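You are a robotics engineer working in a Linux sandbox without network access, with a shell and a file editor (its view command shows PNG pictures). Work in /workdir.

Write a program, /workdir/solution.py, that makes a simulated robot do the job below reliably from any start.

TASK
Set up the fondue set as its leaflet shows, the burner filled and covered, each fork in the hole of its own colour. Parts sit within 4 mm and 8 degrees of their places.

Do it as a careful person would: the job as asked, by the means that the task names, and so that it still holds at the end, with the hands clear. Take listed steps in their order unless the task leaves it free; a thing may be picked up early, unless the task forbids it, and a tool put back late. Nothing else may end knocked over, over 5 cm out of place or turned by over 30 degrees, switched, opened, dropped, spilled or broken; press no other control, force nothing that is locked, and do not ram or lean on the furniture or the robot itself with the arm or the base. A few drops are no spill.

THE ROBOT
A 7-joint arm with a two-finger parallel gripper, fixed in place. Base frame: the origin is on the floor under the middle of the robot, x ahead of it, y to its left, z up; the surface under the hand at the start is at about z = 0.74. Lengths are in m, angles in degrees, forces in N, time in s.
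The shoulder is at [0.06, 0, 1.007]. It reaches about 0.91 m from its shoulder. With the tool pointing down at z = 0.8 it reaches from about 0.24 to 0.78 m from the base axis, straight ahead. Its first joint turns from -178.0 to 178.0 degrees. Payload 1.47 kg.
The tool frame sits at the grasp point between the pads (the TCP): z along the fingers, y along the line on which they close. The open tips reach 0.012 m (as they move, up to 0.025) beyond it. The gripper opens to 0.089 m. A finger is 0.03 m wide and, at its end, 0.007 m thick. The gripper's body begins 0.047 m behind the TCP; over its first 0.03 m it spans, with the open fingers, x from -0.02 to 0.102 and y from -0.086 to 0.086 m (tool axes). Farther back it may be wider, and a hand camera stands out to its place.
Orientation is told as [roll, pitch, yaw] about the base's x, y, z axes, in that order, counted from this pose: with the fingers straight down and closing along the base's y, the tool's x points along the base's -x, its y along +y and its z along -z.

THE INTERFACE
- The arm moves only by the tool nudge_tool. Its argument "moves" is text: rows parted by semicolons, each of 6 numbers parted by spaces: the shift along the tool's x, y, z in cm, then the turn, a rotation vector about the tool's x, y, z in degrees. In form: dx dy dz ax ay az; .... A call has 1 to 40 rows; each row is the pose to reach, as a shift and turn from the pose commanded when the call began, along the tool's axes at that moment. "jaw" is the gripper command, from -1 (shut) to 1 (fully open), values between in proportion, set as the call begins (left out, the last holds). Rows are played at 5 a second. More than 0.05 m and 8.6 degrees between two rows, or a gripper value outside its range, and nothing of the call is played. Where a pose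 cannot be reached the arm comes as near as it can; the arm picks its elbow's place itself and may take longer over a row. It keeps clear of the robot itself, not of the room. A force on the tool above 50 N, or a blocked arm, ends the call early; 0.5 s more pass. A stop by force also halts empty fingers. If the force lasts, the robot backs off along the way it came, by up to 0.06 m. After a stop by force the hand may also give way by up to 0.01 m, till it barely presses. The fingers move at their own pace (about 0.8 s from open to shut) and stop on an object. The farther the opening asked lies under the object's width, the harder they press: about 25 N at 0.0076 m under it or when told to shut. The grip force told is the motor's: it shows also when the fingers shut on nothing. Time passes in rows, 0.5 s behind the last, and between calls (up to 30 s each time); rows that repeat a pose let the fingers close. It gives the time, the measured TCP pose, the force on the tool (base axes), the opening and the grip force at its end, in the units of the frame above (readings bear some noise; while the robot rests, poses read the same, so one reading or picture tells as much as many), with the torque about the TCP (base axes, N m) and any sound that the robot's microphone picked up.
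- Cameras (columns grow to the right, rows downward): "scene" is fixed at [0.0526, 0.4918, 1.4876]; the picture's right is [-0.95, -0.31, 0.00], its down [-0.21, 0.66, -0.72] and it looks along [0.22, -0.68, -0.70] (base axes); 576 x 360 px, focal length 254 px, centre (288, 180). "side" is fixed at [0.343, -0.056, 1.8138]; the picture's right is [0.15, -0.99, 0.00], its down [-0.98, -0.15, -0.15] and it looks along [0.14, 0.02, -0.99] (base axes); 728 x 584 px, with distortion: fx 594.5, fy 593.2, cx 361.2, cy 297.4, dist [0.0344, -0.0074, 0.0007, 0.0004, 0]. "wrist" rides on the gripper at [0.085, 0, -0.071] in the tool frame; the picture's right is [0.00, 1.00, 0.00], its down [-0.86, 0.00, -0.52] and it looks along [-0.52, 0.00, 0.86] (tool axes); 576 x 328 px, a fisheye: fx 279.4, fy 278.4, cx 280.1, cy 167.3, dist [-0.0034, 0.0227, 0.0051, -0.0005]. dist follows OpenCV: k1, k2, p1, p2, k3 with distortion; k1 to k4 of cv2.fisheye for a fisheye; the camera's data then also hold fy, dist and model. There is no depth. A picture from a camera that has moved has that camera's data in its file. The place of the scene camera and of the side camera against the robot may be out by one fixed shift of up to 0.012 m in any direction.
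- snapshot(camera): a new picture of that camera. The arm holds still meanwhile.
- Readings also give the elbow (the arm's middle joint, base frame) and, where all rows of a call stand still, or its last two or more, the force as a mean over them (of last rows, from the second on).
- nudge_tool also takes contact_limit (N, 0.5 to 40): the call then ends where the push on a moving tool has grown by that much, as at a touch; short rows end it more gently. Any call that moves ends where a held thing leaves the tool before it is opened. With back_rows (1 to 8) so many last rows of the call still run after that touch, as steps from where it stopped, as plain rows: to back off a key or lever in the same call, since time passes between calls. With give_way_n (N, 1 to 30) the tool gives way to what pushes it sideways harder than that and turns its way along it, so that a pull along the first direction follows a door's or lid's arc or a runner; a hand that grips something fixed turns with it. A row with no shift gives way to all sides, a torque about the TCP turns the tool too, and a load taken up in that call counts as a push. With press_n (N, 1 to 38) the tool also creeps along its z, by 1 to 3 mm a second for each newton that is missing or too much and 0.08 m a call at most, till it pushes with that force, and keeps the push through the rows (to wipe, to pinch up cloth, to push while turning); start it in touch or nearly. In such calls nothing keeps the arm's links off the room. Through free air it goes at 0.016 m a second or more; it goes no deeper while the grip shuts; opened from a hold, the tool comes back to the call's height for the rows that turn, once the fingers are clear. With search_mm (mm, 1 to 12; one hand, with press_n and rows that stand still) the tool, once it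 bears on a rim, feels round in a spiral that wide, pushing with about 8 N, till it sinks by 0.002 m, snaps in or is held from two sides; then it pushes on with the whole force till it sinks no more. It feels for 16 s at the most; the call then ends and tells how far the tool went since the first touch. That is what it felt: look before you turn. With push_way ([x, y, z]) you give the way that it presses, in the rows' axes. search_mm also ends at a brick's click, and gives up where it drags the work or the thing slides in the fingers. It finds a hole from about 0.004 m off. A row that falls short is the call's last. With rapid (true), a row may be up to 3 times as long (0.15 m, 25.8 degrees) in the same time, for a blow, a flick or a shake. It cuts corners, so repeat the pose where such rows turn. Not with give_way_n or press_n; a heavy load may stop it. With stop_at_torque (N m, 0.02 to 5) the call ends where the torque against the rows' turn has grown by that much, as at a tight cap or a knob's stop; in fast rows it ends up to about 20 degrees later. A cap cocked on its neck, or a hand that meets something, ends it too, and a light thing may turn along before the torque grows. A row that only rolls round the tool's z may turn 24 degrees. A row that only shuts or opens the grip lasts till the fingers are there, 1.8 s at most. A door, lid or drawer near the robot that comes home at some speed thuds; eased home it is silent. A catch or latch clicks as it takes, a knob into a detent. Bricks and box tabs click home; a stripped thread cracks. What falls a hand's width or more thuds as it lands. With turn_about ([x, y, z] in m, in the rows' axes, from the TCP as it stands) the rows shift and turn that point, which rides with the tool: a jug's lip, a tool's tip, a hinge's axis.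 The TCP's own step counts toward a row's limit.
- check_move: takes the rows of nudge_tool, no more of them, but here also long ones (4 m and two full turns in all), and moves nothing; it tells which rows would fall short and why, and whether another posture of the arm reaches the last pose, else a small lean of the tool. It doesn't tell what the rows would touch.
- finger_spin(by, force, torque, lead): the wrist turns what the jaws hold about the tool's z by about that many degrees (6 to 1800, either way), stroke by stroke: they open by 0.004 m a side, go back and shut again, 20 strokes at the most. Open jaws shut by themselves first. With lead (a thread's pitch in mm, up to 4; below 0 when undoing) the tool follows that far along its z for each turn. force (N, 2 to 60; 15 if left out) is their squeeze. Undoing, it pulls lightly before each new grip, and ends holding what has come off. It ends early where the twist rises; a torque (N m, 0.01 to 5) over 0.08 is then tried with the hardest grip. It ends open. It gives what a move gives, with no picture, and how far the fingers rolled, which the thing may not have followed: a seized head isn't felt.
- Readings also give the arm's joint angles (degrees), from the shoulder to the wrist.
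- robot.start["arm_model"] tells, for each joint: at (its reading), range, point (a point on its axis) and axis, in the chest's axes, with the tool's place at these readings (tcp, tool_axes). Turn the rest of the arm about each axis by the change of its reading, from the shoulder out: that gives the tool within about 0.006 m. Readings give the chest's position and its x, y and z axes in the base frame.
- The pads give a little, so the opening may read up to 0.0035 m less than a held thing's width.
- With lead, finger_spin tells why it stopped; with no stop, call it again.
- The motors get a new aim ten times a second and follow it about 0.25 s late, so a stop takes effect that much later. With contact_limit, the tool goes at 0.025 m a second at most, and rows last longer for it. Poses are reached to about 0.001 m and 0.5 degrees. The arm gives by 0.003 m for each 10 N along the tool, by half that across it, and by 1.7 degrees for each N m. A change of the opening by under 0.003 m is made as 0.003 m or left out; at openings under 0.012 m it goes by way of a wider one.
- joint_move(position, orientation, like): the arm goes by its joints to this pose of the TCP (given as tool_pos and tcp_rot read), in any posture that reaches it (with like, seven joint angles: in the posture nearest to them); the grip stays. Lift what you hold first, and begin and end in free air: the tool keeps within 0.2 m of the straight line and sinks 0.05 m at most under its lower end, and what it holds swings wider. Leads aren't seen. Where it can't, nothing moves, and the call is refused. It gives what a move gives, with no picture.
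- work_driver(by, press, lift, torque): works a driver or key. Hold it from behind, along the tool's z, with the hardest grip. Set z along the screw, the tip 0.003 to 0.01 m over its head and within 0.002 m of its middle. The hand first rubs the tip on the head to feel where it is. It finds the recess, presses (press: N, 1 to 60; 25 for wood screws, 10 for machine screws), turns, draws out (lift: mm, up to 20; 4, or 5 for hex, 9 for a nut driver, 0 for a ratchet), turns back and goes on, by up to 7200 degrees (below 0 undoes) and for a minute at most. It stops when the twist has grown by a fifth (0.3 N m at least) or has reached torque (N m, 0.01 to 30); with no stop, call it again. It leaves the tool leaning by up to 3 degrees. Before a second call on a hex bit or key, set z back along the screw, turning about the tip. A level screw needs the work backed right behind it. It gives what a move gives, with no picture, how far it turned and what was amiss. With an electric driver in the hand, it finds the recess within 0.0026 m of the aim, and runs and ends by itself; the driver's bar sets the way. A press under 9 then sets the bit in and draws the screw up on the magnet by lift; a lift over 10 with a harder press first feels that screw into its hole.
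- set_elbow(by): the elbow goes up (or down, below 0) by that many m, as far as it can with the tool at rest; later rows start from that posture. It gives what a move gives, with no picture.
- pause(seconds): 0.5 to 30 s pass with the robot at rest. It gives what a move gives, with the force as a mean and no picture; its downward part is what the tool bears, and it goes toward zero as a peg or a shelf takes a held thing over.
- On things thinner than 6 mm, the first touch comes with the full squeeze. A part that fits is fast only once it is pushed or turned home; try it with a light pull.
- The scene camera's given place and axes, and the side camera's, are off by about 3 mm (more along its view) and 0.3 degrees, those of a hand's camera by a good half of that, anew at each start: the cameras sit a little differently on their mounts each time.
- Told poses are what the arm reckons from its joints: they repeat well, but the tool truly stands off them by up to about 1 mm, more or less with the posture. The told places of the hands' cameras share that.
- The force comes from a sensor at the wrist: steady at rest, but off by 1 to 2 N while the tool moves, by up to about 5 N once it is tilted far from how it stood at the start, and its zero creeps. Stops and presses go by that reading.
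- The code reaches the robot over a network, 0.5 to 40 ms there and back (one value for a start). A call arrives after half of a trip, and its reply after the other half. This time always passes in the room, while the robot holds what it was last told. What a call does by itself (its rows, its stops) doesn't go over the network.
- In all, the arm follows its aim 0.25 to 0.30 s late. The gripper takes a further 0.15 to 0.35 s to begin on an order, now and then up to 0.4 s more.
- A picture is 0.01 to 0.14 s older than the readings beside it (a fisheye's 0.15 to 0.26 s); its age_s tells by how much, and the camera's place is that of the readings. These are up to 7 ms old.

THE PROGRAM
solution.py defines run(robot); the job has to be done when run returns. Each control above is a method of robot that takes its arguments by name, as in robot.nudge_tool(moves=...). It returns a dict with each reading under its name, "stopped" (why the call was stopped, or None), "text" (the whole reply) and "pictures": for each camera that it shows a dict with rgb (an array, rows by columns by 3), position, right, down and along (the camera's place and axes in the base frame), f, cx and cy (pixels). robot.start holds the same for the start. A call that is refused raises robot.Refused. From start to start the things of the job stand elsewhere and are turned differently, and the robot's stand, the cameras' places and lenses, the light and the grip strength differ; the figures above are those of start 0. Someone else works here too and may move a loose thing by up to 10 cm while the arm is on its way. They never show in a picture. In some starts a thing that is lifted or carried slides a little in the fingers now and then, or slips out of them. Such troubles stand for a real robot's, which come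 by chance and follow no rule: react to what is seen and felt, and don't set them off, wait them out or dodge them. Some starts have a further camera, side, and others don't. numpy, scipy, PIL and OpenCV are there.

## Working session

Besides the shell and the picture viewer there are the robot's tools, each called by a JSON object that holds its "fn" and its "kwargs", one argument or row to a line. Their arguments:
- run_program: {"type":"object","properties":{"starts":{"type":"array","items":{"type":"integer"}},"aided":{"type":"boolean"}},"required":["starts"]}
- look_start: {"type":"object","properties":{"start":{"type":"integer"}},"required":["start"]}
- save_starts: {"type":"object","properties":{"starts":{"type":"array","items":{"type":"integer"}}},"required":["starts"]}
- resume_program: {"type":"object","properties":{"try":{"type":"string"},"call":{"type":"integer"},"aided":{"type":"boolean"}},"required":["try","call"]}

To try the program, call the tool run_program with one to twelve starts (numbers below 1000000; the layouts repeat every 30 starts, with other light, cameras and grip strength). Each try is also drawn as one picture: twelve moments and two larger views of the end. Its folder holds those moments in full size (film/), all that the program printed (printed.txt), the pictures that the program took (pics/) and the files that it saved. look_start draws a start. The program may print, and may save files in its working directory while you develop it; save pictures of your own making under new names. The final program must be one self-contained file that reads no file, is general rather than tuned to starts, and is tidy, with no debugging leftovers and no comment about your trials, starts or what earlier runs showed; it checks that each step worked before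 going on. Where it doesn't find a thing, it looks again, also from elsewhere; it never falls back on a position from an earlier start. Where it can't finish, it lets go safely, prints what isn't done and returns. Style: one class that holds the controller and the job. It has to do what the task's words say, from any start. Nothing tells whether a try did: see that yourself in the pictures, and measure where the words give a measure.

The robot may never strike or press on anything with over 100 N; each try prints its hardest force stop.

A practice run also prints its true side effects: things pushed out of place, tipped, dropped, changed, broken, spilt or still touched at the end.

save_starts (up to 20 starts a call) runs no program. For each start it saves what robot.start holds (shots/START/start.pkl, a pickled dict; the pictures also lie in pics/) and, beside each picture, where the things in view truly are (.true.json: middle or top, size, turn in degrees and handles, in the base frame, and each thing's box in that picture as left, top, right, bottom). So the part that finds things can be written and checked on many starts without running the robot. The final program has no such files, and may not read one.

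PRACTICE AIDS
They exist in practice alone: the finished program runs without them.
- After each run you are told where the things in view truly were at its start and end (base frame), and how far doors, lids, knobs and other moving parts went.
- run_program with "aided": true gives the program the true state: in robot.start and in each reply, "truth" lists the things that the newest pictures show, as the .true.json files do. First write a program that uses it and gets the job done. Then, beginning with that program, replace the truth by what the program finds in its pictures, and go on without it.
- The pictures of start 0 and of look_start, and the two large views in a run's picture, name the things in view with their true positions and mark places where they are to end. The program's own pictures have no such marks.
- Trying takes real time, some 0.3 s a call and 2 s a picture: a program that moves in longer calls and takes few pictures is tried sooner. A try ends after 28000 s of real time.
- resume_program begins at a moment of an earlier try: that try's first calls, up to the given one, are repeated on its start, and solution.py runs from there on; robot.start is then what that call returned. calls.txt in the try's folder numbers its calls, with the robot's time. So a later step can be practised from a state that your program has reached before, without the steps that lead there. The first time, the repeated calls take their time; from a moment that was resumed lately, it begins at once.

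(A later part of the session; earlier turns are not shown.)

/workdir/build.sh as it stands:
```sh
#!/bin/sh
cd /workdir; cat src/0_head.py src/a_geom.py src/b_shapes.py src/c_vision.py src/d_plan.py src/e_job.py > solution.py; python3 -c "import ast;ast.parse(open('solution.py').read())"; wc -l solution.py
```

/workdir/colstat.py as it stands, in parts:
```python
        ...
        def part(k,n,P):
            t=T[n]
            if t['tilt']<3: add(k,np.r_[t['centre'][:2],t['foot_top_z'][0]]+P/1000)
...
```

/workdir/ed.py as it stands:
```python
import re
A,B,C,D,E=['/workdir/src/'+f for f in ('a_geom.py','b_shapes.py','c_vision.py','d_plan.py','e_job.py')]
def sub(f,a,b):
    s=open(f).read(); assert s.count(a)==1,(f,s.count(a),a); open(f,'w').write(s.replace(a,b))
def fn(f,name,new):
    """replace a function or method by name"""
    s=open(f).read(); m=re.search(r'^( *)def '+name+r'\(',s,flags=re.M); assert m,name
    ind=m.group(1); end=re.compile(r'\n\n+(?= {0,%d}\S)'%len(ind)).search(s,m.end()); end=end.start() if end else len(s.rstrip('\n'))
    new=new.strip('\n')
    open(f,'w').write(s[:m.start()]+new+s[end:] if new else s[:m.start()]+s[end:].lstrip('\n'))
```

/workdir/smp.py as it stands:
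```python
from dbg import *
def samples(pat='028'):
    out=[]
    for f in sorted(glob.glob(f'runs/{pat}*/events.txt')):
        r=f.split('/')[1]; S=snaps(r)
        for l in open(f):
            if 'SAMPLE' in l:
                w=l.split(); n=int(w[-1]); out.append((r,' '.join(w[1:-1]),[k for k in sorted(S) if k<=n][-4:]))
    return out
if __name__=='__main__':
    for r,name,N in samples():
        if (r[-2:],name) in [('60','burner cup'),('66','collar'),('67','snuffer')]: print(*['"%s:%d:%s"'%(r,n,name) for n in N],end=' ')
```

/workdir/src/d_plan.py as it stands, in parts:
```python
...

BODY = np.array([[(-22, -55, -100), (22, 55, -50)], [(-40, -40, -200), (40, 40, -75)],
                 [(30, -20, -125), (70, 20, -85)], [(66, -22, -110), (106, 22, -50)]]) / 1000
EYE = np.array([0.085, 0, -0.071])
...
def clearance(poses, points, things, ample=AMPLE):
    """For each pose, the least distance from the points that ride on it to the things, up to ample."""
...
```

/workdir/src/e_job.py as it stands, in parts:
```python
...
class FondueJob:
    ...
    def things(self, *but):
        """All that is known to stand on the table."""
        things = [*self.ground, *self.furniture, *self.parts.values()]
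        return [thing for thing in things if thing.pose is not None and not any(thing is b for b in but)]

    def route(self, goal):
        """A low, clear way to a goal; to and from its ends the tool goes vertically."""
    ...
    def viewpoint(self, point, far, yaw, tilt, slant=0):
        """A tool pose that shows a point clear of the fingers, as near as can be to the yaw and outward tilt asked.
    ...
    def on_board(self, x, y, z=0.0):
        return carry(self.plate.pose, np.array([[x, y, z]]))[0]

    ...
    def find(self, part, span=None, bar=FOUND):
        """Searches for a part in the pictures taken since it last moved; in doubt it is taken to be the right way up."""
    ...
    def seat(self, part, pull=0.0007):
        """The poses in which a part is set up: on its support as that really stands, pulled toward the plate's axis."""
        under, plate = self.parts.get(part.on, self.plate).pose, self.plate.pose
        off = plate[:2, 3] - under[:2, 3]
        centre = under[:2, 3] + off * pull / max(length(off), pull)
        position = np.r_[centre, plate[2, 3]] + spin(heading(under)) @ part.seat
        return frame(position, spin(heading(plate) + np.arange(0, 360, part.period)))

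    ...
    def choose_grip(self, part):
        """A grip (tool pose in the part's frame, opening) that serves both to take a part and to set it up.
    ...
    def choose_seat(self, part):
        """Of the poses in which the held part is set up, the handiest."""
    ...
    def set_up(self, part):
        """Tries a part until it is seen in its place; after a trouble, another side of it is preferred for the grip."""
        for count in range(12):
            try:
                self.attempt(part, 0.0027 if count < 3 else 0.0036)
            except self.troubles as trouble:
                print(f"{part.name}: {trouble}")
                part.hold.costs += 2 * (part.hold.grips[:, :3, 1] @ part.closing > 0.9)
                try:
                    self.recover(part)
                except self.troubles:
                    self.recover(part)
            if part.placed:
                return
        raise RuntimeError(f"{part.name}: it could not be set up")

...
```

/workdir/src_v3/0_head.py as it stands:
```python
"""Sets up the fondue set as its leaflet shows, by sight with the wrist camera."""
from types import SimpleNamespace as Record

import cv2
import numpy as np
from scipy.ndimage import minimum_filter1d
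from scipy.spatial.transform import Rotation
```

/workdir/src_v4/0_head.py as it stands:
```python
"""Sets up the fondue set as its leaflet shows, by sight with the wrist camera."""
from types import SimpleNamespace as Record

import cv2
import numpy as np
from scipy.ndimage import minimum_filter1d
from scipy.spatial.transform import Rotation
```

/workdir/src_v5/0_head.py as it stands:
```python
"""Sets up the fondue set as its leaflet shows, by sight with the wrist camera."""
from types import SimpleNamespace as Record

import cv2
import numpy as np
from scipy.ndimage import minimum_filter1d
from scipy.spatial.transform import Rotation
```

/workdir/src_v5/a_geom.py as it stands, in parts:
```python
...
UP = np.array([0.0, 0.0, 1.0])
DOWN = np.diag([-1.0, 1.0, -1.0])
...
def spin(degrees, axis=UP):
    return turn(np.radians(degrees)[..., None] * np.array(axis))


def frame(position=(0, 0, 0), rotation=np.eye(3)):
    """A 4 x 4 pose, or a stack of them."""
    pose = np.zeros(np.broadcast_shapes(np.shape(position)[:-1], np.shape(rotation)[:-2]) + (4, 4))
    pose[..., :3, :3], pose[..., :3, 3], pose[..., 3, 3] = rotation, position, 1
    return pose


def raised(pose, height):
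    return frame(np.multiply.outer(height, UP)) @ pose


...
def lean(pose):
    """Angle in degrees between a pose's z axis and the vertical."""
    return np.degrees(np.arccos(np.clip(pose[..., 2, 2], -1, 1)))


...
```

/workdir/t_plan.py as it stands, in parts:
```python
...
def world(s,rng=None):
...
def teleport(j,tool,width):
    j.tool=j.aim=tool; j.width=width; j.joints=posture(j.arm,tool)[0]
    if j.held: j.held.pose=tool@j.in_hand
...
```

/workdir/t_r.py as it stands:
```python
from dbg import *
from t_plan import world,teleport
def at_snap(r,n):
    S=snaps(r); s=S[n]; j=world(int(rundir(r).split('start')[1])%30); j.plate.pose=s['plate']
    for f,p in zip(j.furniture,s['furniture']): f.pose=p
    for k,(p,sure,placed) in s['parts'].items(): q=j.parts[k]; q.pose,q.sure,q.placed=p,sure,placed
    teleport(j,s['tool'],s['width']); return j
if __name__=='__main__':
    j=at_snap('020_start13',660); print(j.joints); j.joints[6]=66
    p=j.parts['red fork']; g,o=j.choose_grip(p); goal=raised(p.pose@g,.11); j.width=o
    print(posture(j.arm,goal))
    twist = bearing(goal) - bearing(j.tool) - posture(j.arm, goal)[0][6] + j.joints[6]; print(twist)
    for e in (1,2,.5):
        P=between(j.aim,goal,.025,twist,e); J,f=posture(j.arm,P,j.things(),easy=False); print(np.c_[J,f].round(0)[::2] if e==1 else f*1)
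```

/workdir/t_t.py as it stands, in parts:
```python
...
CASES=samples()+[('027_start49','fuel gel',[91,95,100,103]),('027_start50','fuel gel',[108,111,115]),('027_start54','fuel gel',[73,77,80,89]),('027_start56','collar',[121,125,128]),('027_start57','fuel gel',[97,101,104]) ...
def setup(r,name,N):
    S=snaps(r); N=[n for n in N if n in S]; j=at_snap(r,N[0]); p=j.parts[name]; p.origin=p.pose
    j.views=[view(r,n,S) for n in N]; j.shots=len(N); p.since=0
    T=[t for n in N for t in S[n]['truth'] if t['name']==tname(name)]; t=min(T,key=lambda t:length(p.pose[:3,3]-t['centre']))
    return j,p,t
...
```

View /workdir/v/m.png

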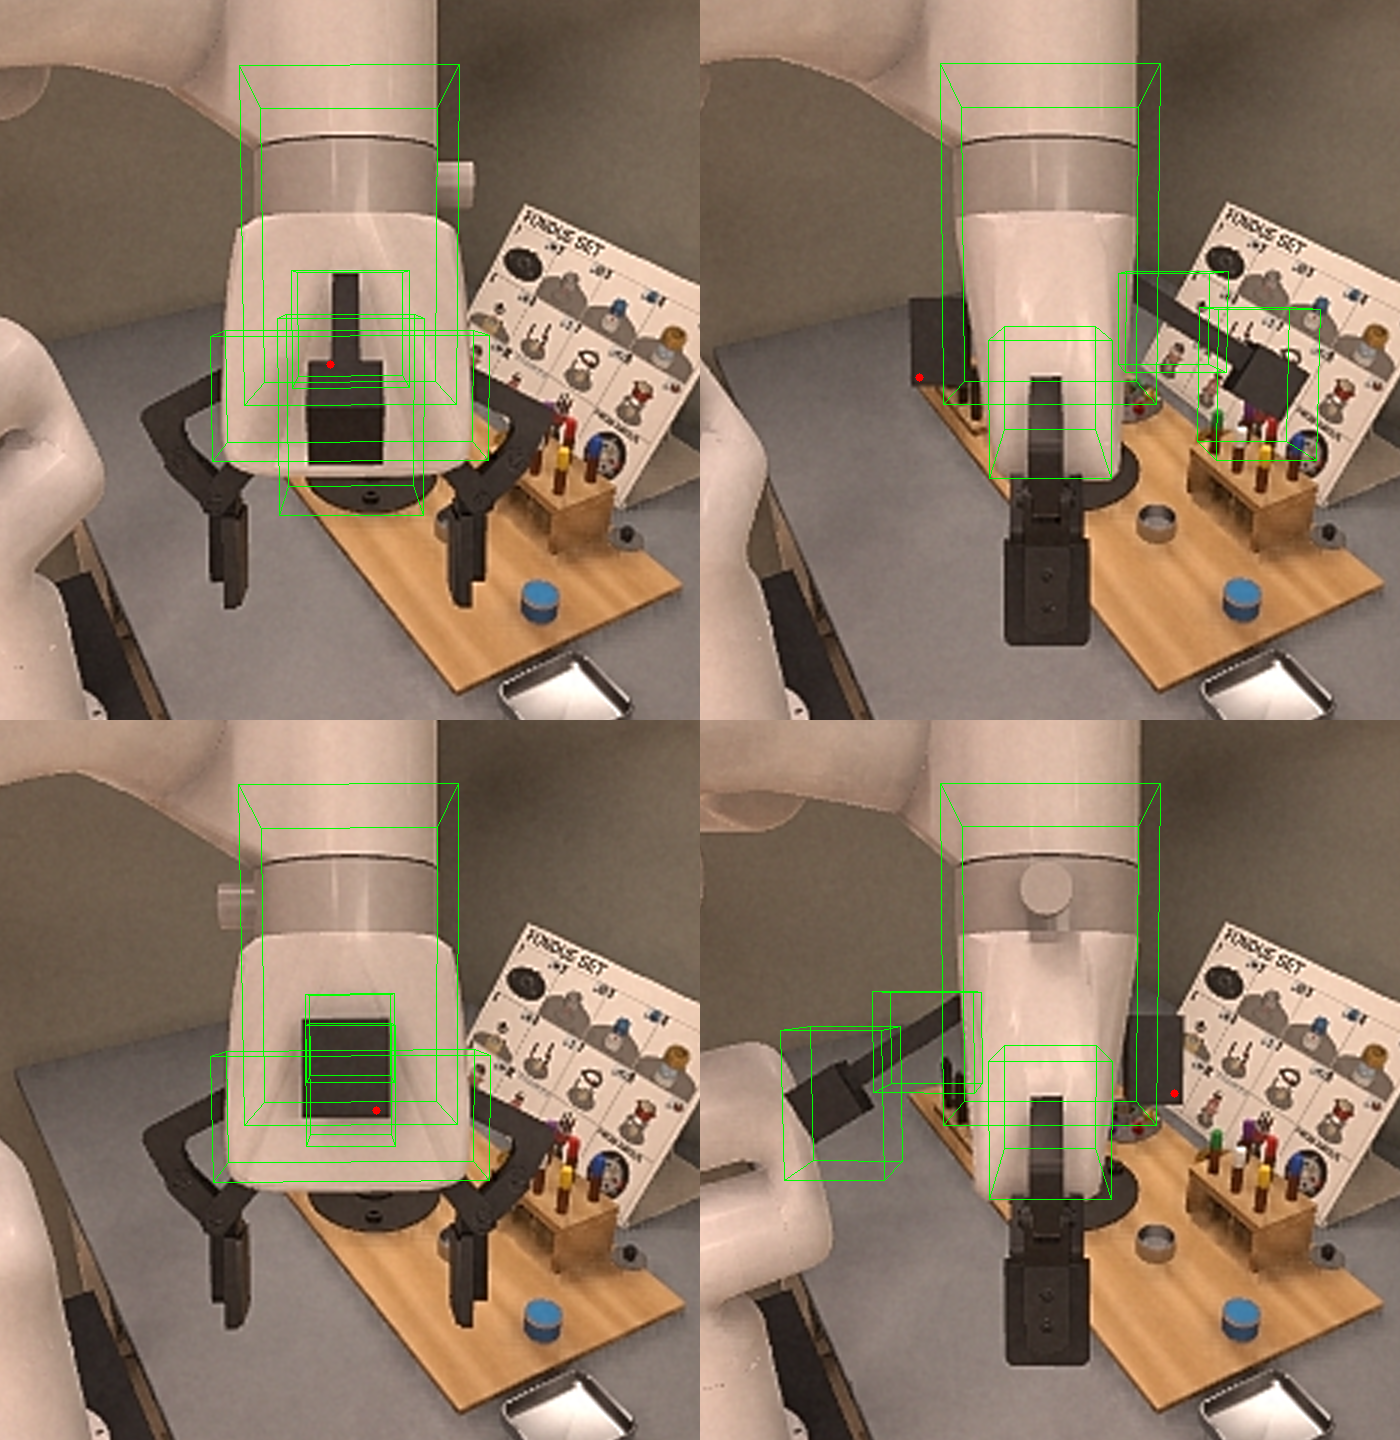

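```bash
cd /workdir; export OMP_NUM_THREADS=1; cat t_l.py; echo ------; cat t_t.py; echo -----; cat t_d.py; echo ----; cat devrun.py
```

```text
from t_r import *
import re
# every leg/fork that was searched for after a drop: first two pictures
for f in sorted(glob.glob('runs/0[23]*/events.txt')):
  r=f.split('/')[1]; L=open(f).read().split('\n')
  for i,l in enumerate(L):
    m=re.match(r'recover (leg \d|\w+ fork)',l)
    if not m or not re.search('drop|slipped',L[i-1]): continue
    name=m.group(1); ns=[int(x.split()[0][1:]) for x in L[i:i+14] if x.endswith(' snap')][:2]; S=snaps(r)
    if not ns or not S[ns[0]]['truth']: continue
    out='%s %s'%(r,name)
    for k in range(1,len(ns)+1):
        j=at_snap(r,ns[0]); p=j.parts[name]; p.origin=frame(j.on_board(-.07,.165,.003)); O=j.things(p); V=[view(r,n,S) for n in ns[:k]]
        T=[t for n in ns for t in S[n]['truth'] if t['name']==tname(name) and min(length(middle(o.shape,o.pose)-t['centre']) for o in O)>.008]
        if not T: out+=' unseen'; break
        t=T[0]; t0=time.time(); F=search(p.shape,j.guesses(p,.14),V,O,6); d=[1000*length(middle(p.shape,q)-t['centre']) for q,m in F]
        out+=' | tilt %d d%.0f true %s false %.2f'%(t['tilt'],1000*length((middle(p.shape,p.pose)-t['centre'])[:2]),next(('%.2f@%.0f'%(m,e) for (q,m),e in zip(F,d) if e<15),'----'),max([m for (q,m),e in zip(F,d) if e>=15],default=0))
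    print(out,flush=True)
------
# tumbled samples: search results
from t_r import *
from smp import samples
CASES=samples()+[('027_start49','fuel gel',[91,95,100,103]),('027_start50','fuel gel',[108,111,115]),('027_start54','fuel gel',[73,77,80,89]),('027_start56','collar',[121,125,128]),('027_start57','fuel gel',[97,101,104])]
def setup(r,name,N):
    S=snaps(r); N=[n for n in N if n in S]; j=at_snap(r,N[0]); p=j.parts[name]; p.origin=p.pose
    j.views=[view(r,n,S) for n in N]; j.shots=len(N); p.since=0
    T=[t for n in N for t in S[n]['truth'] if t['name']==tname(name)]; t=min(T,key=lambda t:length(p.pose[:3,3]-t['centre']))
    return j,p,t
if __name__=='__main__':
  for r,name,N in CASES:
    if name not in sys.argv[1].split(','): continue
    j,p,t=setup(r,name,N); t0=time.time(); p.pose=frame(np.array(t['centre'])+[.003,-.004,-.012])
    G=j.guesses(p,.03); F=search(p.shape,G,j.views,j.things(p),6)
    print(r[-2:],name,len(j.views),'tilt',t['tilt'],' | '.join('%.2f %.0fmm l%d a%d'%(m,1000*length(middle(p.shape,q)-t['centre']),lean(q),np.degrees(np.arctan2(q[1,2],q[0,2]))) for q,m in F[:5]),len(G),'%.0fs'%(time.time()-t0),flush=True)
-----
# offline detour planning for the tumbled samples
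from t_t import *
for r,name,N in CASES:
    if name not in sys.argv[1].split(','): continue
    j,p,t=setup(r,name,N); t0=time.time(); p.pose=frame(np.array(t['centre'])+[.003,-.004,-.012])
    ok=j.find(p,.04,.34); out='%s %s tilt %d found %d %.0fmm l%d %.0fs'%(r[-2:],name,t['tilt'],ok,1000*length(middle(p.shape,p.pose)-t['centre']),lean(p.pose),time.time()-t0)
    for k in range(4*ok):
        t0=time.time()
        try: g,o,rest=j.choose_grip(p)
        except RuntimeError as e: out+=' **%s'%e; break
        out+=' | h%d pick %d'%([h is p.hold for h in p.holds].index(True),lean((p.pose@g)[:3,:3]@DOWN))
        if rest is None: out+=' seat'; break
        out+=' put %d l%d at %s %.0fs'%(lean((rest@g)[:3,:3]@DOWN),round(lean(rest)),(rest[:2,3]*1000).round(),time.time()-t0)
        p.pose=rest if lean(rest)>50 else frame([*rest[:2,3],.752])
    print(out,flush=True)
----
"""Development wrapper: runs src/*.py with logging."""
import glob as _g, json, pickle, os, sys, time, traceback
for _f in sorted(_g.glob('/workdir/src/*.py')): exec(compile(open(_f).read(),_f,'exec'))
np.set_printoptions(precision=1,suppress=True,linewidth=200)
MAP={'burner cup':'burner cup','fuel gel':'fuel gel insert','collar':'brass burner collar','snuffer':'snuffer','pot ring':'iron pot ring','pot':'fondue pot','fork ring':'fork ring'}
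def tname(n): return MAP.get(n) or ('iron leg' if n.startswith('leg') else n.replace(' fork',' fondue fork'))
LOG=None
def log(*a):
    print(*a,file=LOG,flush=True)
class Spy:
    def __init__(s,robot): s.r=robot; s.start=robot.start; s.Refused=robot.Refused; s.n=0; s.t=0; s.truth=[]; s.job=None; s.snaps=[]
    def __getattr__(s,name):
        f=getattr(s.r,name)
        def call(**k):
            s.n+=1
            try: o=f(**k)
            except s.Refused as e:
                log(f'   #{s.n} {name} REFUSED {e}'); raise
            if 'truth' in o and name=='snapshot':
                t=o['truth']; s.truth=t if isinstance(t,list) else t['things']
            if name=='snapshot':
                j=s.job; log(f'   #{s.n} snap')
                s.snaps.append(dict(n=s.n,camera=k.get('camera'),tool=j.tool,width=j.width,mount=j.mount,truth=s.truth,held=j.held and j.held.name,in_hand=j.in_hand,plate=j.plate.pose,
                    parts={n:(p.pose,p.sure,p.placed) for n,p in j.parts.items()},furniture=[f.pose for f in j.furniture]))
            else:
                s.t=o['t']; ex={a:(round(b,3) if isinstance(b,float) else b) for a,b in k.items() if a not in('moves','position','orientation','like')}
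                snd=[l for l in o['text'].split('\n') if 'sound' in l.lower() or 'heard' in l.lower()]
                log(f'   #{s.n} t{o["t"]:.0f} {name[:5]}',k.get('moves','').count(';')+1,ex or '',np.array(o['tool_pos'])*1000,np.array(o['tcp_rot']),'w%.1f'%(1000*o['width']),'F',np.array(o['ft_force']),'J3 %.0f J7 %.0f'%(o['joint angles'][2],o['joint angles'][6]),o['stopped'] or '',*snd)
            return o
        return call
def desc(part):
    if part.pose is None: return 'none'
    return '%s l%.0f h%.0f'%(middle(part.shape,part.pose)*1000,lean(part.pose),heading(part.pose))
_settle=settle
def settle(*a,**k):
    r=_settle(*a,**k); MARK.append(round(float(r[1]),2)); return r
MARK=[]
_quality=quality
def quality(*a,**k):
    r=_quality(*a,**k)
    if k.get('tinted')==False and r[1]>0.5: MARK.append('e%.2f'%r[0])
    return r
class Dev(FondueJob):
    def err(s,part):
        T=[t for t in s.robot.truth if t['name']==tname(part.name)]
        if not T or part.pose is None: return ''
        c=middle(part.shape,part.pose); t=min(T,key=lambda t:length(c-t['centre'])); e=(c-t['centre'])*1000
        return 'ERR %s tilt %d yaw %d'%(e,t['tilt'],t['yaw'])
    def travel(s,goal):
        if not hasattr(s,'rng'): s.rng=np.random.default_rng([CFG.get('seed',0),int(abs(s.robot.start['joint angles'][0])*10),int(s.robot.start['pictures']['wrist']['rgb'].sum()%9973)]); s.done=set()
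        p=s.held; f=None
        if p and p.name not in s.done:
            s.done.add(p.name); D=CFG.get('drop',{})
            if p.name in D: f=D[p.name]
            elif ' fork' not in p.name and s.rng.random()<CFG.get('random',0): f=max(0,s.rng.uniform(-.3,1))
            elif ' fork' in p.name and s.rng.random()<CFG.get('forks',0): f=max(0,s.rng.uniform(-.3,1))
        if f is not None:
            st=s.route(goal)
            if st[0,2,3]>s.tool[2,3]+.001: s.move(st[0],step=.015)
            k=int((len(st)-1)*f)
            if k: s.follow(st[:k+1])
            s.held=None; s.play([*st[k:k+5]]+[st[min(k+4,len(st)-1)]],jaw=float(min(1,(p.hold.width+.016)/.0445-1))); p.pose=s.tool@s.in_hand; log(' TEST DROP %.2f'%f)
            raise RuntimeError('drop %.1f'%f)
        return FondueJob.travel(s,goal)
    def tumble(s,p):
        rng=s.rng; H=float(CFG.get('height',.05))
        for _ in range(60):
            spot=s.on_board(*rng.uniform([-.06,-.3],[.17,.3])) if rng.random()<.6 else s.on_board(*polar(rng.uniform(.03,.1),rng.uniform(0,360))[:2])
            R=spin(rng.uniform(60,300))@DOWN@spin(rng.uniform(*CFG.get('pitch',(55,80))),[0,1,0]); T=frame(rotation=R)
            if R[2,0]<0: R=R@spin(-2*lean(frame(rotation=R@DOWN)),[0,1,0]); T=frame(rotation=R)
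            pose=T@s.in_hand; c=middle(p.shape,pose); low=carry(pose,p.shape.skin)[:,2].min()
            T=frame(np.r_[spot[:2]-c[:2],spot[2]-low+rng.uniform(.6,1.4)*H+.015])@T
            pts=np.vstack([hand_points(p.hold.width+.02),carry(s.in_hand,p.shape.skin)])
            below=raised(T@s.in_hand,np.array([0,-.03,-.06,-.09]))
            if posture(s.arm,T,s.things(p))[1] and clearance(T,pts,s.things(p))>.012 and clearance(below,p.shape.skin,[t for t in s.things(p,*s.ground) if not getattr(t,'placed',0)]).min()>.025:
                try: FondueJob.travel(s,T)
                except RuntimeError:
                    if not s.held: raise
                    continue
                s.held=None; s.set_jaw(min(.089,p.hold.width+.025)); log(' TEST TUMBLE',p.name); return
        raise RuntimeError('no tumble')
    def take(s,p):
        g,r=s.approach(p); s.straddle(p,g); s.pick(p,g); return r
    def collect(s):
        s.survey(); s.travel(s.aim)
        for n in CFG['collect']:
            p=s.parts[n]
            try:
                s.take(p); s.done.add(n); s.tumble(p); s.move(raised(s.aim,.04)); s.look_at(middle(p.shape,p.pose),.3,180)
                T=[t for t in s.robot.truth if t['name']==tname(n)]
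                if not T: print(n,'lost'); p.pose=None; continue
                t=min(T,key=lambda t:length(middle(p.shape,p.pose)-t['centre'])); c=np.array(t['centre']); p.pose=frame(c-UP*p.shape.height/2); p.sure=False
                for yaw,far in ((60,.24),(300,.24),(130,.18)): s.look_at(c,far,yaw)
                log(' SAMPLE',n,s.robot.n); print(n,t['tilt'],end='; ')
            except RuntimeError as e:
                print(n,e,end='; '); s.held=None; s.recover(p)
    def run(s):
        if CFG.get('collect'): return s.collect()
        if CFG.get('upset'):
            plain=s.set_up
            def upset(p):
                s.travel(s.aim)
                if p.name in CFG['upset']:
                    keep=p.holds; goals=[90] if s.rng.random()<CFG.get('side',.4) and p.name!='snuffer' else [90,180] if p.name!='snuffer' else [100]
                    try:
                        for g in goals:
                            h=Record(**{**vars(keep[-1 if len(keep)<2 else 1]),'tilts':[g] if g<180 else [180,165,150,135]}); p.holds=[h,h]
                            s.lay_down(s.take(p)); s.locate(p); log(' SAMPLE',p.name,s.robot.n); print(p.name,'upset',g,s.err(p),'l%.0f'%lean(p.pose))
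                    except RuntimeError as e: print('upset',p.name,e); s.recover(p)
                    p.holds=keep
                plain(p)
            s.set_up=upset
        if CFG.get('only'):
            base0=s.set_up; s.set_up=lambda p: base0(p) if p.name in CFG['only'] else None
        if CFG.get('noforks'):
            base=s.set_up; s.set_up=lambda p: None if ' fork' in p.name else base(p)
        if CFG.get('state'):
            x=min(({x['n']:x for x in pickle.load(open(f'/workdir/runs/{r}/snaps.pkl','rb'))}[n] for r,n in CFG['state']),key=lambda x:length(x['tool'][:3,3]-s.tool[:3,3]))
            lost=[k for k,(p,sure,placed) in x['parts'].items() if not placed][:CFG.get('count',1)]
            def restore():
                s.plate.pose=x['plate']; s.mount=x['mount']; s.ground+=[Record(shape=BOARD,pose=s.plate.pose),Record(shape=TABLE,pose=raised(s.plate.pose,-.012))]
                s.furniture=[Record(shape=sh,pose=p) for sh,p in zip((LEAFLET,RACK,HOLDER),x['furniture'])]
                for k,(p,sure,placed) in x['parts'].items():
                    q=s.parts[k]; q.pose,q.sure,q.placed=p,sure,placed
                    if not sure and not placed: q.origin=p
            s.survey=restore; base1=s.set_up; s.set_up=lambda p: base1(p) if p.name in lost else None
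        FondueJob.run(s)
CFG=json.load(open('/workdir/cfg.json'))
_in_grip=in_grip
def in_grip(shape,pose,views):
    n=len(MARK); r=_in_grip(shape,pose,views); d=np.linalg.inv(pose)@r; del MARK[n+1:]
    MARK.append('%s'%((r[:3,3]-pose[:3,3])*1000)+'%.0f q%.2f'%(lean(d),_quality(shape,r,views,[],False)[0]))
    return r
def wrapm(name):
    base=getattr(FondueJob,name)
    def m(s,*a,**k):
        part=a[0] if a and hasattr(a[0],'name') else None; t0=time.process_time(); MARK.clear()
        if name in BIG: log(f'{name} {part.name if part else ""} ...')
        try: r=base(s,*a,**k)
        except (RuntimeError,LookupError) as e:
            log(f' {name} !! {e}',MARK); raise
        extra=''
        if name=='choose_grip': extra='pitch %.0f open %.0f'%(lean(r[0]@frame(rotation=DOWN)),r[1]*1000)+(' hold %d rest %s l%.0f'%([h is part.hold for h in part.holds].index(True),r[2][:3,3]*1000,lean(r[2])) if r[2] is not None else '')
        if name=='feel': extra='left %.1f'%(r*1000)
        if name=='gauge' and s.held: extra='in hand %s'%(s.in_hand[:3,3]*1000)
        if name=='find': extra=str(r)
        log(f' {name}',part.name+' '+desc(part)+' '+s.err(part) if part else '',extra,' '.join(map(str,MARK)),'%.1fs'%(time.process_time()-t0)); MARK.clear()
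        return r
    setattr(Dev,name,m)
BIG=('set_up','approach','shove','pick','place','recover','survey','let_go','lay_down')
for n in BIG+('find','look_around','choose_grip','inspect','gauge','check','feel','calibrate','centre'):
    if hasattr(FondueJob,n): wrapm(n)
def run(robot):
    global LOG
    LOG=open('events.txt','w'); spy=Spy(robot)
    if CFG.get('state'): spy.start={**robot.start,'pictures':pickle.load(open('/workdir/shots/0/start.pkl','rb'))['pictures']}
    job=Dev(spy); spy.job=job; t0=time.process_time()
    try: job.run()
    except Exception: traceback.print_exc(file=LOG); print(traceback.format_exc()[-700:])
    finally:
        try: verdict(robot,job)
        except Exception as e: print('verdict',repr(e))
        pickle.dump(spy.snaps,open('snaps.pkl','wb')); print('calls',spy.n,'pics',len(spy.snaps),'t',spy.t,'cpu %.0f'%(time.process_time()-t0),'MB',__import__('resource').getrusage(0).ru_maxrss//1024)

def verdict(robot,job):
    if 'truth' not in robot.start: return
    T={}
    for cam in ('wrist','scene'):
        t=robot.snapshot(camera=cam)['truth']; t=t if isinstance(t,list) else t['things']
        for x in t: T[x['name']+str(x['centre'])]=x
    y0=round(job.plate.pose[1,3]/.005)*.005; y0=job.plate.pose[1,3] if 'y0' not in globals() else y0
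    t=robot.start['truth']; t=t if isinstance(t,list) else t['things']
    for x in t:
        if x['name']=='red fondue fork': y0=x['centre'][1]+.18
    Z={'burner cup':773,'fuel gel':780,'collar':790,'snuffer':809,'pot ring':857,'pot':889,'fork ring':929}; out=[]; worst=0
    for n,p in job.parts.items():
        if not p.placed: continue
        want=np.array([550+1000*p.seat[0]+10*(n=='pot ring'),1000*(y0+p.seat[1]),Z.get(n,812 if 'leg' in n else 934)])
        c=[x for x in T.values() if x['name']==tname(n)]
        if not c: out.append(n+'?'); continue
        x=min(c,key=lambda x:length(np.array(x['centre'])*1000-want)); e=np.array(x['centre'])*1000-want
        yaw=abs(wrap(x['yaw']+90,p.shape.period)) if p.shape.period else 0; worst=max(worst,length(e))
        if length(e)>2.4 or x['tilt']>3 or yaw>3: out.append('%s %s t%d y%d'%(n,e.round(),x['tilt'],yaw))
    print('worst %.1f'%worst,'; '.join(out))
```

```bash
cd /workdir; export OMP_NUM_THREADS=1; python - <<'E'
from ed import *
sub(D,"""BODY = np.array([[(-22, -55, -100), (22, 55, -50)], [(-40, -40, -200), (40, 40, -75)],
                 [(30, -20, -125), (70, 20, -85)], [(66, -22, -110), (106, 22, -50)]]) / 1000""",
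"""# The hand behind its fingers: palm, wrist, the camera's arm, the camera, a box on the back and a plug.
BODY = np.array([[(-22, -55, -100), (22, 55, -50)], [(-40, -40, -200), (40, 40, -75)],
                 [(30, -20, -125), (70, 20, -85)], [(66, -22, -110), (106, 22, -50)],
                 [(-56, -16, -115), (-40, 16, -80)], [(-9, -52, -168), (9, -40, -150)]]) / 1000""")
sub(E,"part.hold.costs += 2 * (part.hold.grips","part.hold.costs += 4 * (part.hold.grips")
E
cat > t_lie.py <<'E'
# offline plans for lying rods, old and new hand model
from t_plan import *
import lib
full=lib.BODY.copy(); rng=np.random.default_rng(int(sys.argv[1]))
for k in range(int(sys.argv[2])):
    name=['leg 1','leg 2','leg 3','blue fork','green fork','red fork'][k%6]; s=int(rng.integers(27)); j=world(s); p=j.parts[name]
    for n,q in j.parts.items():
        if q is p: break
        q.pose=j.seat(q)[0]; q.placed=True
    for _ in range(200):
        c=j.on_board(*rng.uniform([-.08,-.25],[.17,.25])); R=spin(rng.uniform(0,360))@spin(90 if 'leg' in name else 90,[0,1,0]); P=frame(c+UP*(.0085 if 'leg' in name else .007),R)@frame(-UP*p.shape.height/2)
        if clearance(P,p.shape.skin,j.things(p,*j.ground[1:]))>.004: break
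    out='%d %s %s'%(s,name,(1000*c[:2]).round())
    for body in (full[:4],full):
        lib.BODY=body; p.pose=P; teleport(j,j.viewpoint(c,.25,180,0),.04); out+='  ||'
        for step in range(3):
            try: g,o,rest=j.choose_grip(p)
            except RuntimeError as e: out+=' **%s'%e; break
            if not p.hold.tilts: out+=' shove'; break
            out+=' pick %d'%lean((p.pose@g)[:3,:3]@DOWN)
            if rest is None:
                j.held=p; j.in_hand=np.linalg.inv(g); teleport(j,raised(p.pose@g,.016),p.hold.width)
                try: c2=j.choose_seat(p); j.route(raised(c2,p.depth+.017)@g); out+=' seat %d'%lean((c2@g)[:3,:3]@DOWN)
                except RuntimeError as e: out+=' **%s'%e
                j.held=None; break
            out+=' lay'; p.pose=rest
    print(out,flush=True)
E
(python t_lie.py 1 18 > /tmp/l1.txt 2>&1 &); timeout 550 python t_lie.py 2 18 > /tmp/l2.txt 2>&1; sleep 5; cat /tmp/l1.txt /tmp/l2.txt
```

```text
12 leg 1 [658.  79.]  || pick 20 seat 70  || pick 20 seat 70
13 leg 2 [651.  31.]  || shove  || shove
19 leg 3 [712. 118.]  || pick 0 seat 89  || pick 0 seat 89
4 blue fork [626. 248.]  || shove  || shove
20 green fork [ 518. -199.]  || pick 20 seat 70  || pick 20 seat 70
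24 red fork [685. 398.]  || pick 20 seat 70  || pick 20 seat 70
16 leg 1 [531. -12.]  || pick 20 seat 70  || pick 20 seat 70
7 leg 2 [ 595. -201.]  || pick 19 seat 70  || pick 19 seat 70
15 leg 3 [660.  40.]  || pick 20 seat 70  || pick 20 seat 70
5 blue fork [546. 310.]  || pick 19 seat 70  || pick 19 seat 70
6 green fork [621. 213.]  || pick 0 seat 89  || pick 0 seat 89
22 red fork [561. 140.]  || pick 19 seat 70  || pick 19 seat 70
3 leg 1 [ 598. -118.]  || pick 19 seat 70  || pick 19 seat 70
12 leg 2 [ 539. -123.]  || pick 20 seat 70  || pick 20 seat 70
12 leg 3 [ 476. -131.]  || pick 19 seat 70  || pick 19 seat 70
4 blue fork [490. -32.]  || pick 0 seat 89  || pick 0 seat 89
1 green fork [691.  18.]  || **there is no room to grip it  || **there is no room to grip it
12 red fork [711. 187.]  || pick 19 seat 70  || pick 19 seat 70
22 leg 1 [701.  -5.]  || pick 20 seat 70  || pick 20 seat 70
7 leg 2 [ 497. -188.]  || pick 19 seat 70  || pick 19 seat 70
12 leg 3 [ 524. -140.]  || pick 20 seat 70  || pick 20 seat 70
23 blue fork [618. 193.]  || pick 20 seat 70  || pick 20 seat 70
9 green fork [513.  51.]  || pick 19 seat 70  || pick 19 seat 70
5 red fork [ 498. -180.]  || pick 19 seat 70  || pick 19 seat 70
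10 leg 1 [ 609. -219.]  || pick 34 seat 55  || pick 34 seat 55
2 leg 2 [544. -85.]  || pick 20 seat 70  || pick 20 seat 70
13 leg 3 [ 550. -215.]  || pick 20 seat 70  || pick 20 seat 70
2 blue fork [507.  15.]  || pick 0 seat 89  || pick 0 seat 89
20 green fork [611. 145.]  || pick 0 seat 89  || pick 0 seat 89
8 red fork [696. 293.]  || pick 0 seat 89  || pick 0 seat 89
6 leg 1 [ 542. -137.]  || pick 0 seat 89  || pick 0 lay pick 20 seat 70
1 leg 2 [537. -10.]  || pick 0 seat 89  || pick 0 seat 89
12 leg 3 [498. -92.]  || pick 20 seat 70  || pick 20 seat 70
7 blue fork [677. 241.]  || pick 0 seat 89  || pick 0 seat 89
18 green fork [652. 414.]  || **there is no room to grip it  || **there is no room to grip it
21 red fork [670. 117.]  || pick 19 seat 70  || pick 19 seat 70
```

```bash
cd /workdir; export OMP_NUM_THREADS=1; cat runs/*/printed.txt | grep -E "slipped|no longer hangs" | sed 's/:.*//' | sort | uniq -c; echo; grep -l "fork" runs/*/events.txt | wc -l; grep -h "^pick .* fork \.\.\." runs/*/events.txt | wc -l; grep -l "is set up" runs/04[0-4]*/printed.txt | wc -l
(python t_plan.py $(seq 0 14) > /tmp/q1.txt 2>&1 &) ; python t_plan.py $(seq 15 29) > /tmp/q2.txt 2>&1; sleep 15; grep -c '\*\*' /tmp/q1.txt /tmp/q2.txt; python - <<'E'
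import re
o={l.split()[0]:l for f in ('/tmp/p1.txt','/tmp/p2.txt') for l in open(f)}; n={l.split()[0]:l for f in ('/tmp/q1.txt','/tmp/q2.txt') for l in open(f)}
for k in o:
    a,b=(x[k].split('s ',1)[1].strip().split(' | ') for x in (o,n))
    d=[(x,y) for x,y in zip(a,b) if re.findall(r'\d+',x[4:])[:2]!=re.findall(r'\d+',y[4:])[:2] or abs(int(re.findall(r'\d+',x[4:])[2])-int(re.findall(r'\d+',y[4:])[2]))>3]
    if d: print(k,d)
E
```

```text
      6 burner cup
      1 burner cup 0; fuel gel 90; collar it slipped out of the fingers; snuffer there is no room to grip it; fork ring 3; pot no tumble; worst 0.0 
      1 burner cup 0; fuel gel it slipped out of the fingers; collar 147; snuffer 135; fork ring 0; pot 17; worst 0.0 
      1 burner cup 16; fuel gel 90; collar it slipped out of the fingers; snuffer there is no room to grip it; fork ring 16; pot 1; worst 0.0 
      5 collar
      6 fork ring
      2 fuel gel
      3 leg 1
      3 leg 3
      3 pot
      1 pot ring
      3 snuffer

61
140
21
/tmp/q1.txt:0
/tmp/q2.txt:0
2 [('coll 9/77/19 h88', 'coll 9/77/9 h88')]
3 [('coll 0/77/7 h92', 'coll 9/77/4 h88')]
7 [('coll 0/77/18 h73', 'coll 0/77/12 h73')]
10 [('burn 9/69/16 h150', 'burn 20/69/20 h150')]
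11 [('burn 9/69/13 h163', 'burn 9/69/5 h163')]
12 [('snuf 9/35/13 h87', 'snuf 20/35/13 h88')]
13 [('fuel 0/61/19 h63', 'fuel 0/61/14 h63')]
15 [('snuf 0/35/9 h80', 'snuf 9/35/10 h80')]
16 [('snuf 0/35/20 h161', 'snuf 0/35/10 h161')]
17 [('fuel 9/61/13 h87', 'fuel 0/61/3 h94')]
18 [('burn 9/69/10 h90', 'burn 20/69/11 h90'), ('snuf 0/35/15 h159', 'snuf 0/35/9 h159')]
22 [('burn 0/69/9 h162', 'burn 9/69/11 h162'), ('coll 0/77/8 h88', 'coll 9/77/9 h88')]
23 [('coll 0/77/11 h88', 'coll 9/77/10 h88')]
24 [('burn 0/69/16 h114', 'burn 0/69/11 h114'), ('snuf 9/35/8 h162', 'snuf 20/35/8 h162')]
25 [('fuel 0/61/12 h63', 'fuel 0/61/6 h64')]
26 [('fuel 9/61/17 h87', 'fuel 9/61/6 h87')]
28 [('coll 0/77/11 h67', 'coll 9/77/9 h68')]
```

```bash
cd /workdir; for f in runs/0[23]*/printed.txt; do w=$(grep -o "worst [0-9.]*.*" $f | head -1); v=$(echo $w | awk '{print ($2>3.0)}'); [ "$v" = 1 ] && echo "$(dirname $f | cut -d/ -f2): $w | $(grep -c drop $f) drops | $(grep Stopped $f | cut -c1-80)"; done; cat runs/0[23]*/printed.txt | grep -c "drop "; cat runs/0[23]*/printed.txt | grep "drop " | sed 's/:.*//' | sort | uniq -c
```

```text
026_start31: worst 432.0 pot [ 148.  391. -109.] t10 y56; fork ring [ 154.  110. -164.] t0 y0; blue fork [ 180. -264. -113.] t0 y0; white fork [ 164. -200. -113.] t0 y0; green fork [  96. -155. -113.] t0 y0; purple fork [ 214. -115. -113.] t0 y0; yellow fork [  96. -205. -113.] t0 y0; red fork [ 180. -141. -113.] t0 y0 | 0 drops | Stopped: pot: it could not be set up. Not done: pot, fork ring, blue fork, white
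49
     11 burner cup
      8 collar
      3 fork ring
      6 fuel gel
      5 leg 1
      3 leg 2
      2 leg 3
      2 pot
      3 pot ring
      6 snuffer
```

```bash
cd /workdir; export OMP_NUM_THREADS=1; cat > t_d2.py <<'E'
from t_t import *
import lib
full=lib.BODY.copy()
for r,name,N in CASES:
    if name not in sys.argv[1].split(','): continue
    j,p,t=setup(r,name,N); p.pose=frame(np.array(t['centre'])+[.003,-.004,-.012]); lib.BODY=full
    ok=j.find(p,.04,.34); P=p.pose; outs=[]
    if not ok or lean(P)<45: continue
    for body in (full[:4],full):
        lib.BODY=body; p.pose=P; out=''
        for k in range(4):
            try: g,o,rest=j.choose_grip(p)
            except RuntimeError as e: out+=' **'; break
            if rest is None: out+=' seat'; break
            out+=' h%d l%d'%([h is p.hold for h in p.holds].index(True),round(lean(rest)))
            p.pose=rest if lean(rest)>50 else frame([*rest[:2,3],.752])
        outs.append(out)
    print(r[-2:],name,'l%d'%lean(P),outs[0],'' if outs[0]==outs[1] else ' -> NEW'+outs[1],flush=True)
E
(timeout 560 python t_d2.py "burner cup,fuel gel,fork ring" > /tmp/d1.txt 2>&1 &); timeout 560 python t_d2.py "collar,snuffer" > /tmp/d2.txt 2>&1; while pgrep -f t_d2.py >/dev/null; do sleep 3; done; cat /tmp/d1.txt /tmp/d2.txt
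```

```text
60 burner cup l92  h1 l30 seat 
60 fuel gel l90  h1 l30 seat 
61 fuel gel l89  h1 l15 seat 
62 fuel gel l90  h2 l90 h1 l0 seat 
66 burner cup l165  h1 l90 h1 l15 seat 
66 fuel gel l90  ** 
49 fuel gel l101  h1 l15 seat 
50 fuel gel l89  h1 l15 seat 
57 fuel gel l90  h1 l0 seat 
66 collar l155  h1 l90 h1 l0 seat 
67 collar l146  h1 l90 h1 l0 seat 
67 snuffer l132  h1 l60 h1 l15 seat 
56 collar l180  h1 l90 h1 l0 seat 
```

```bash
cd /workdir; ./build.sh; cp solution.py good_v6.py; cp -r src src_v6; diff good_v5.py good_v6.py
```

```text
1535 solution.py
698a699
> # The hand behind its fingers: palm, wrist, the camera's arm, the camera, a box on the back and a plug.
700c701,702
<                  [(30, -20, -125), (70, 20, -85)], [(66, -22, -110), (106, 22, -50)]]) / 1000
---
>                  [(30, -20, -125), (70, 20, -85)], [(66, -22, -110), (106, 22, -50)],
>                  [(-56, -16, -115), (-40, 16, -80)], [(-9, -52, -168), (9, -40, -150)]]) / 1000
1513c1515
<                 part.hold.costs += 2 * (part.hold.grips[:, :3, 1] @ part.closing > 0.9)
---
>                 part.hold.costs += 4 * (part.hold.grips[:, :3, 1] @ part.closing > 0.9)
```

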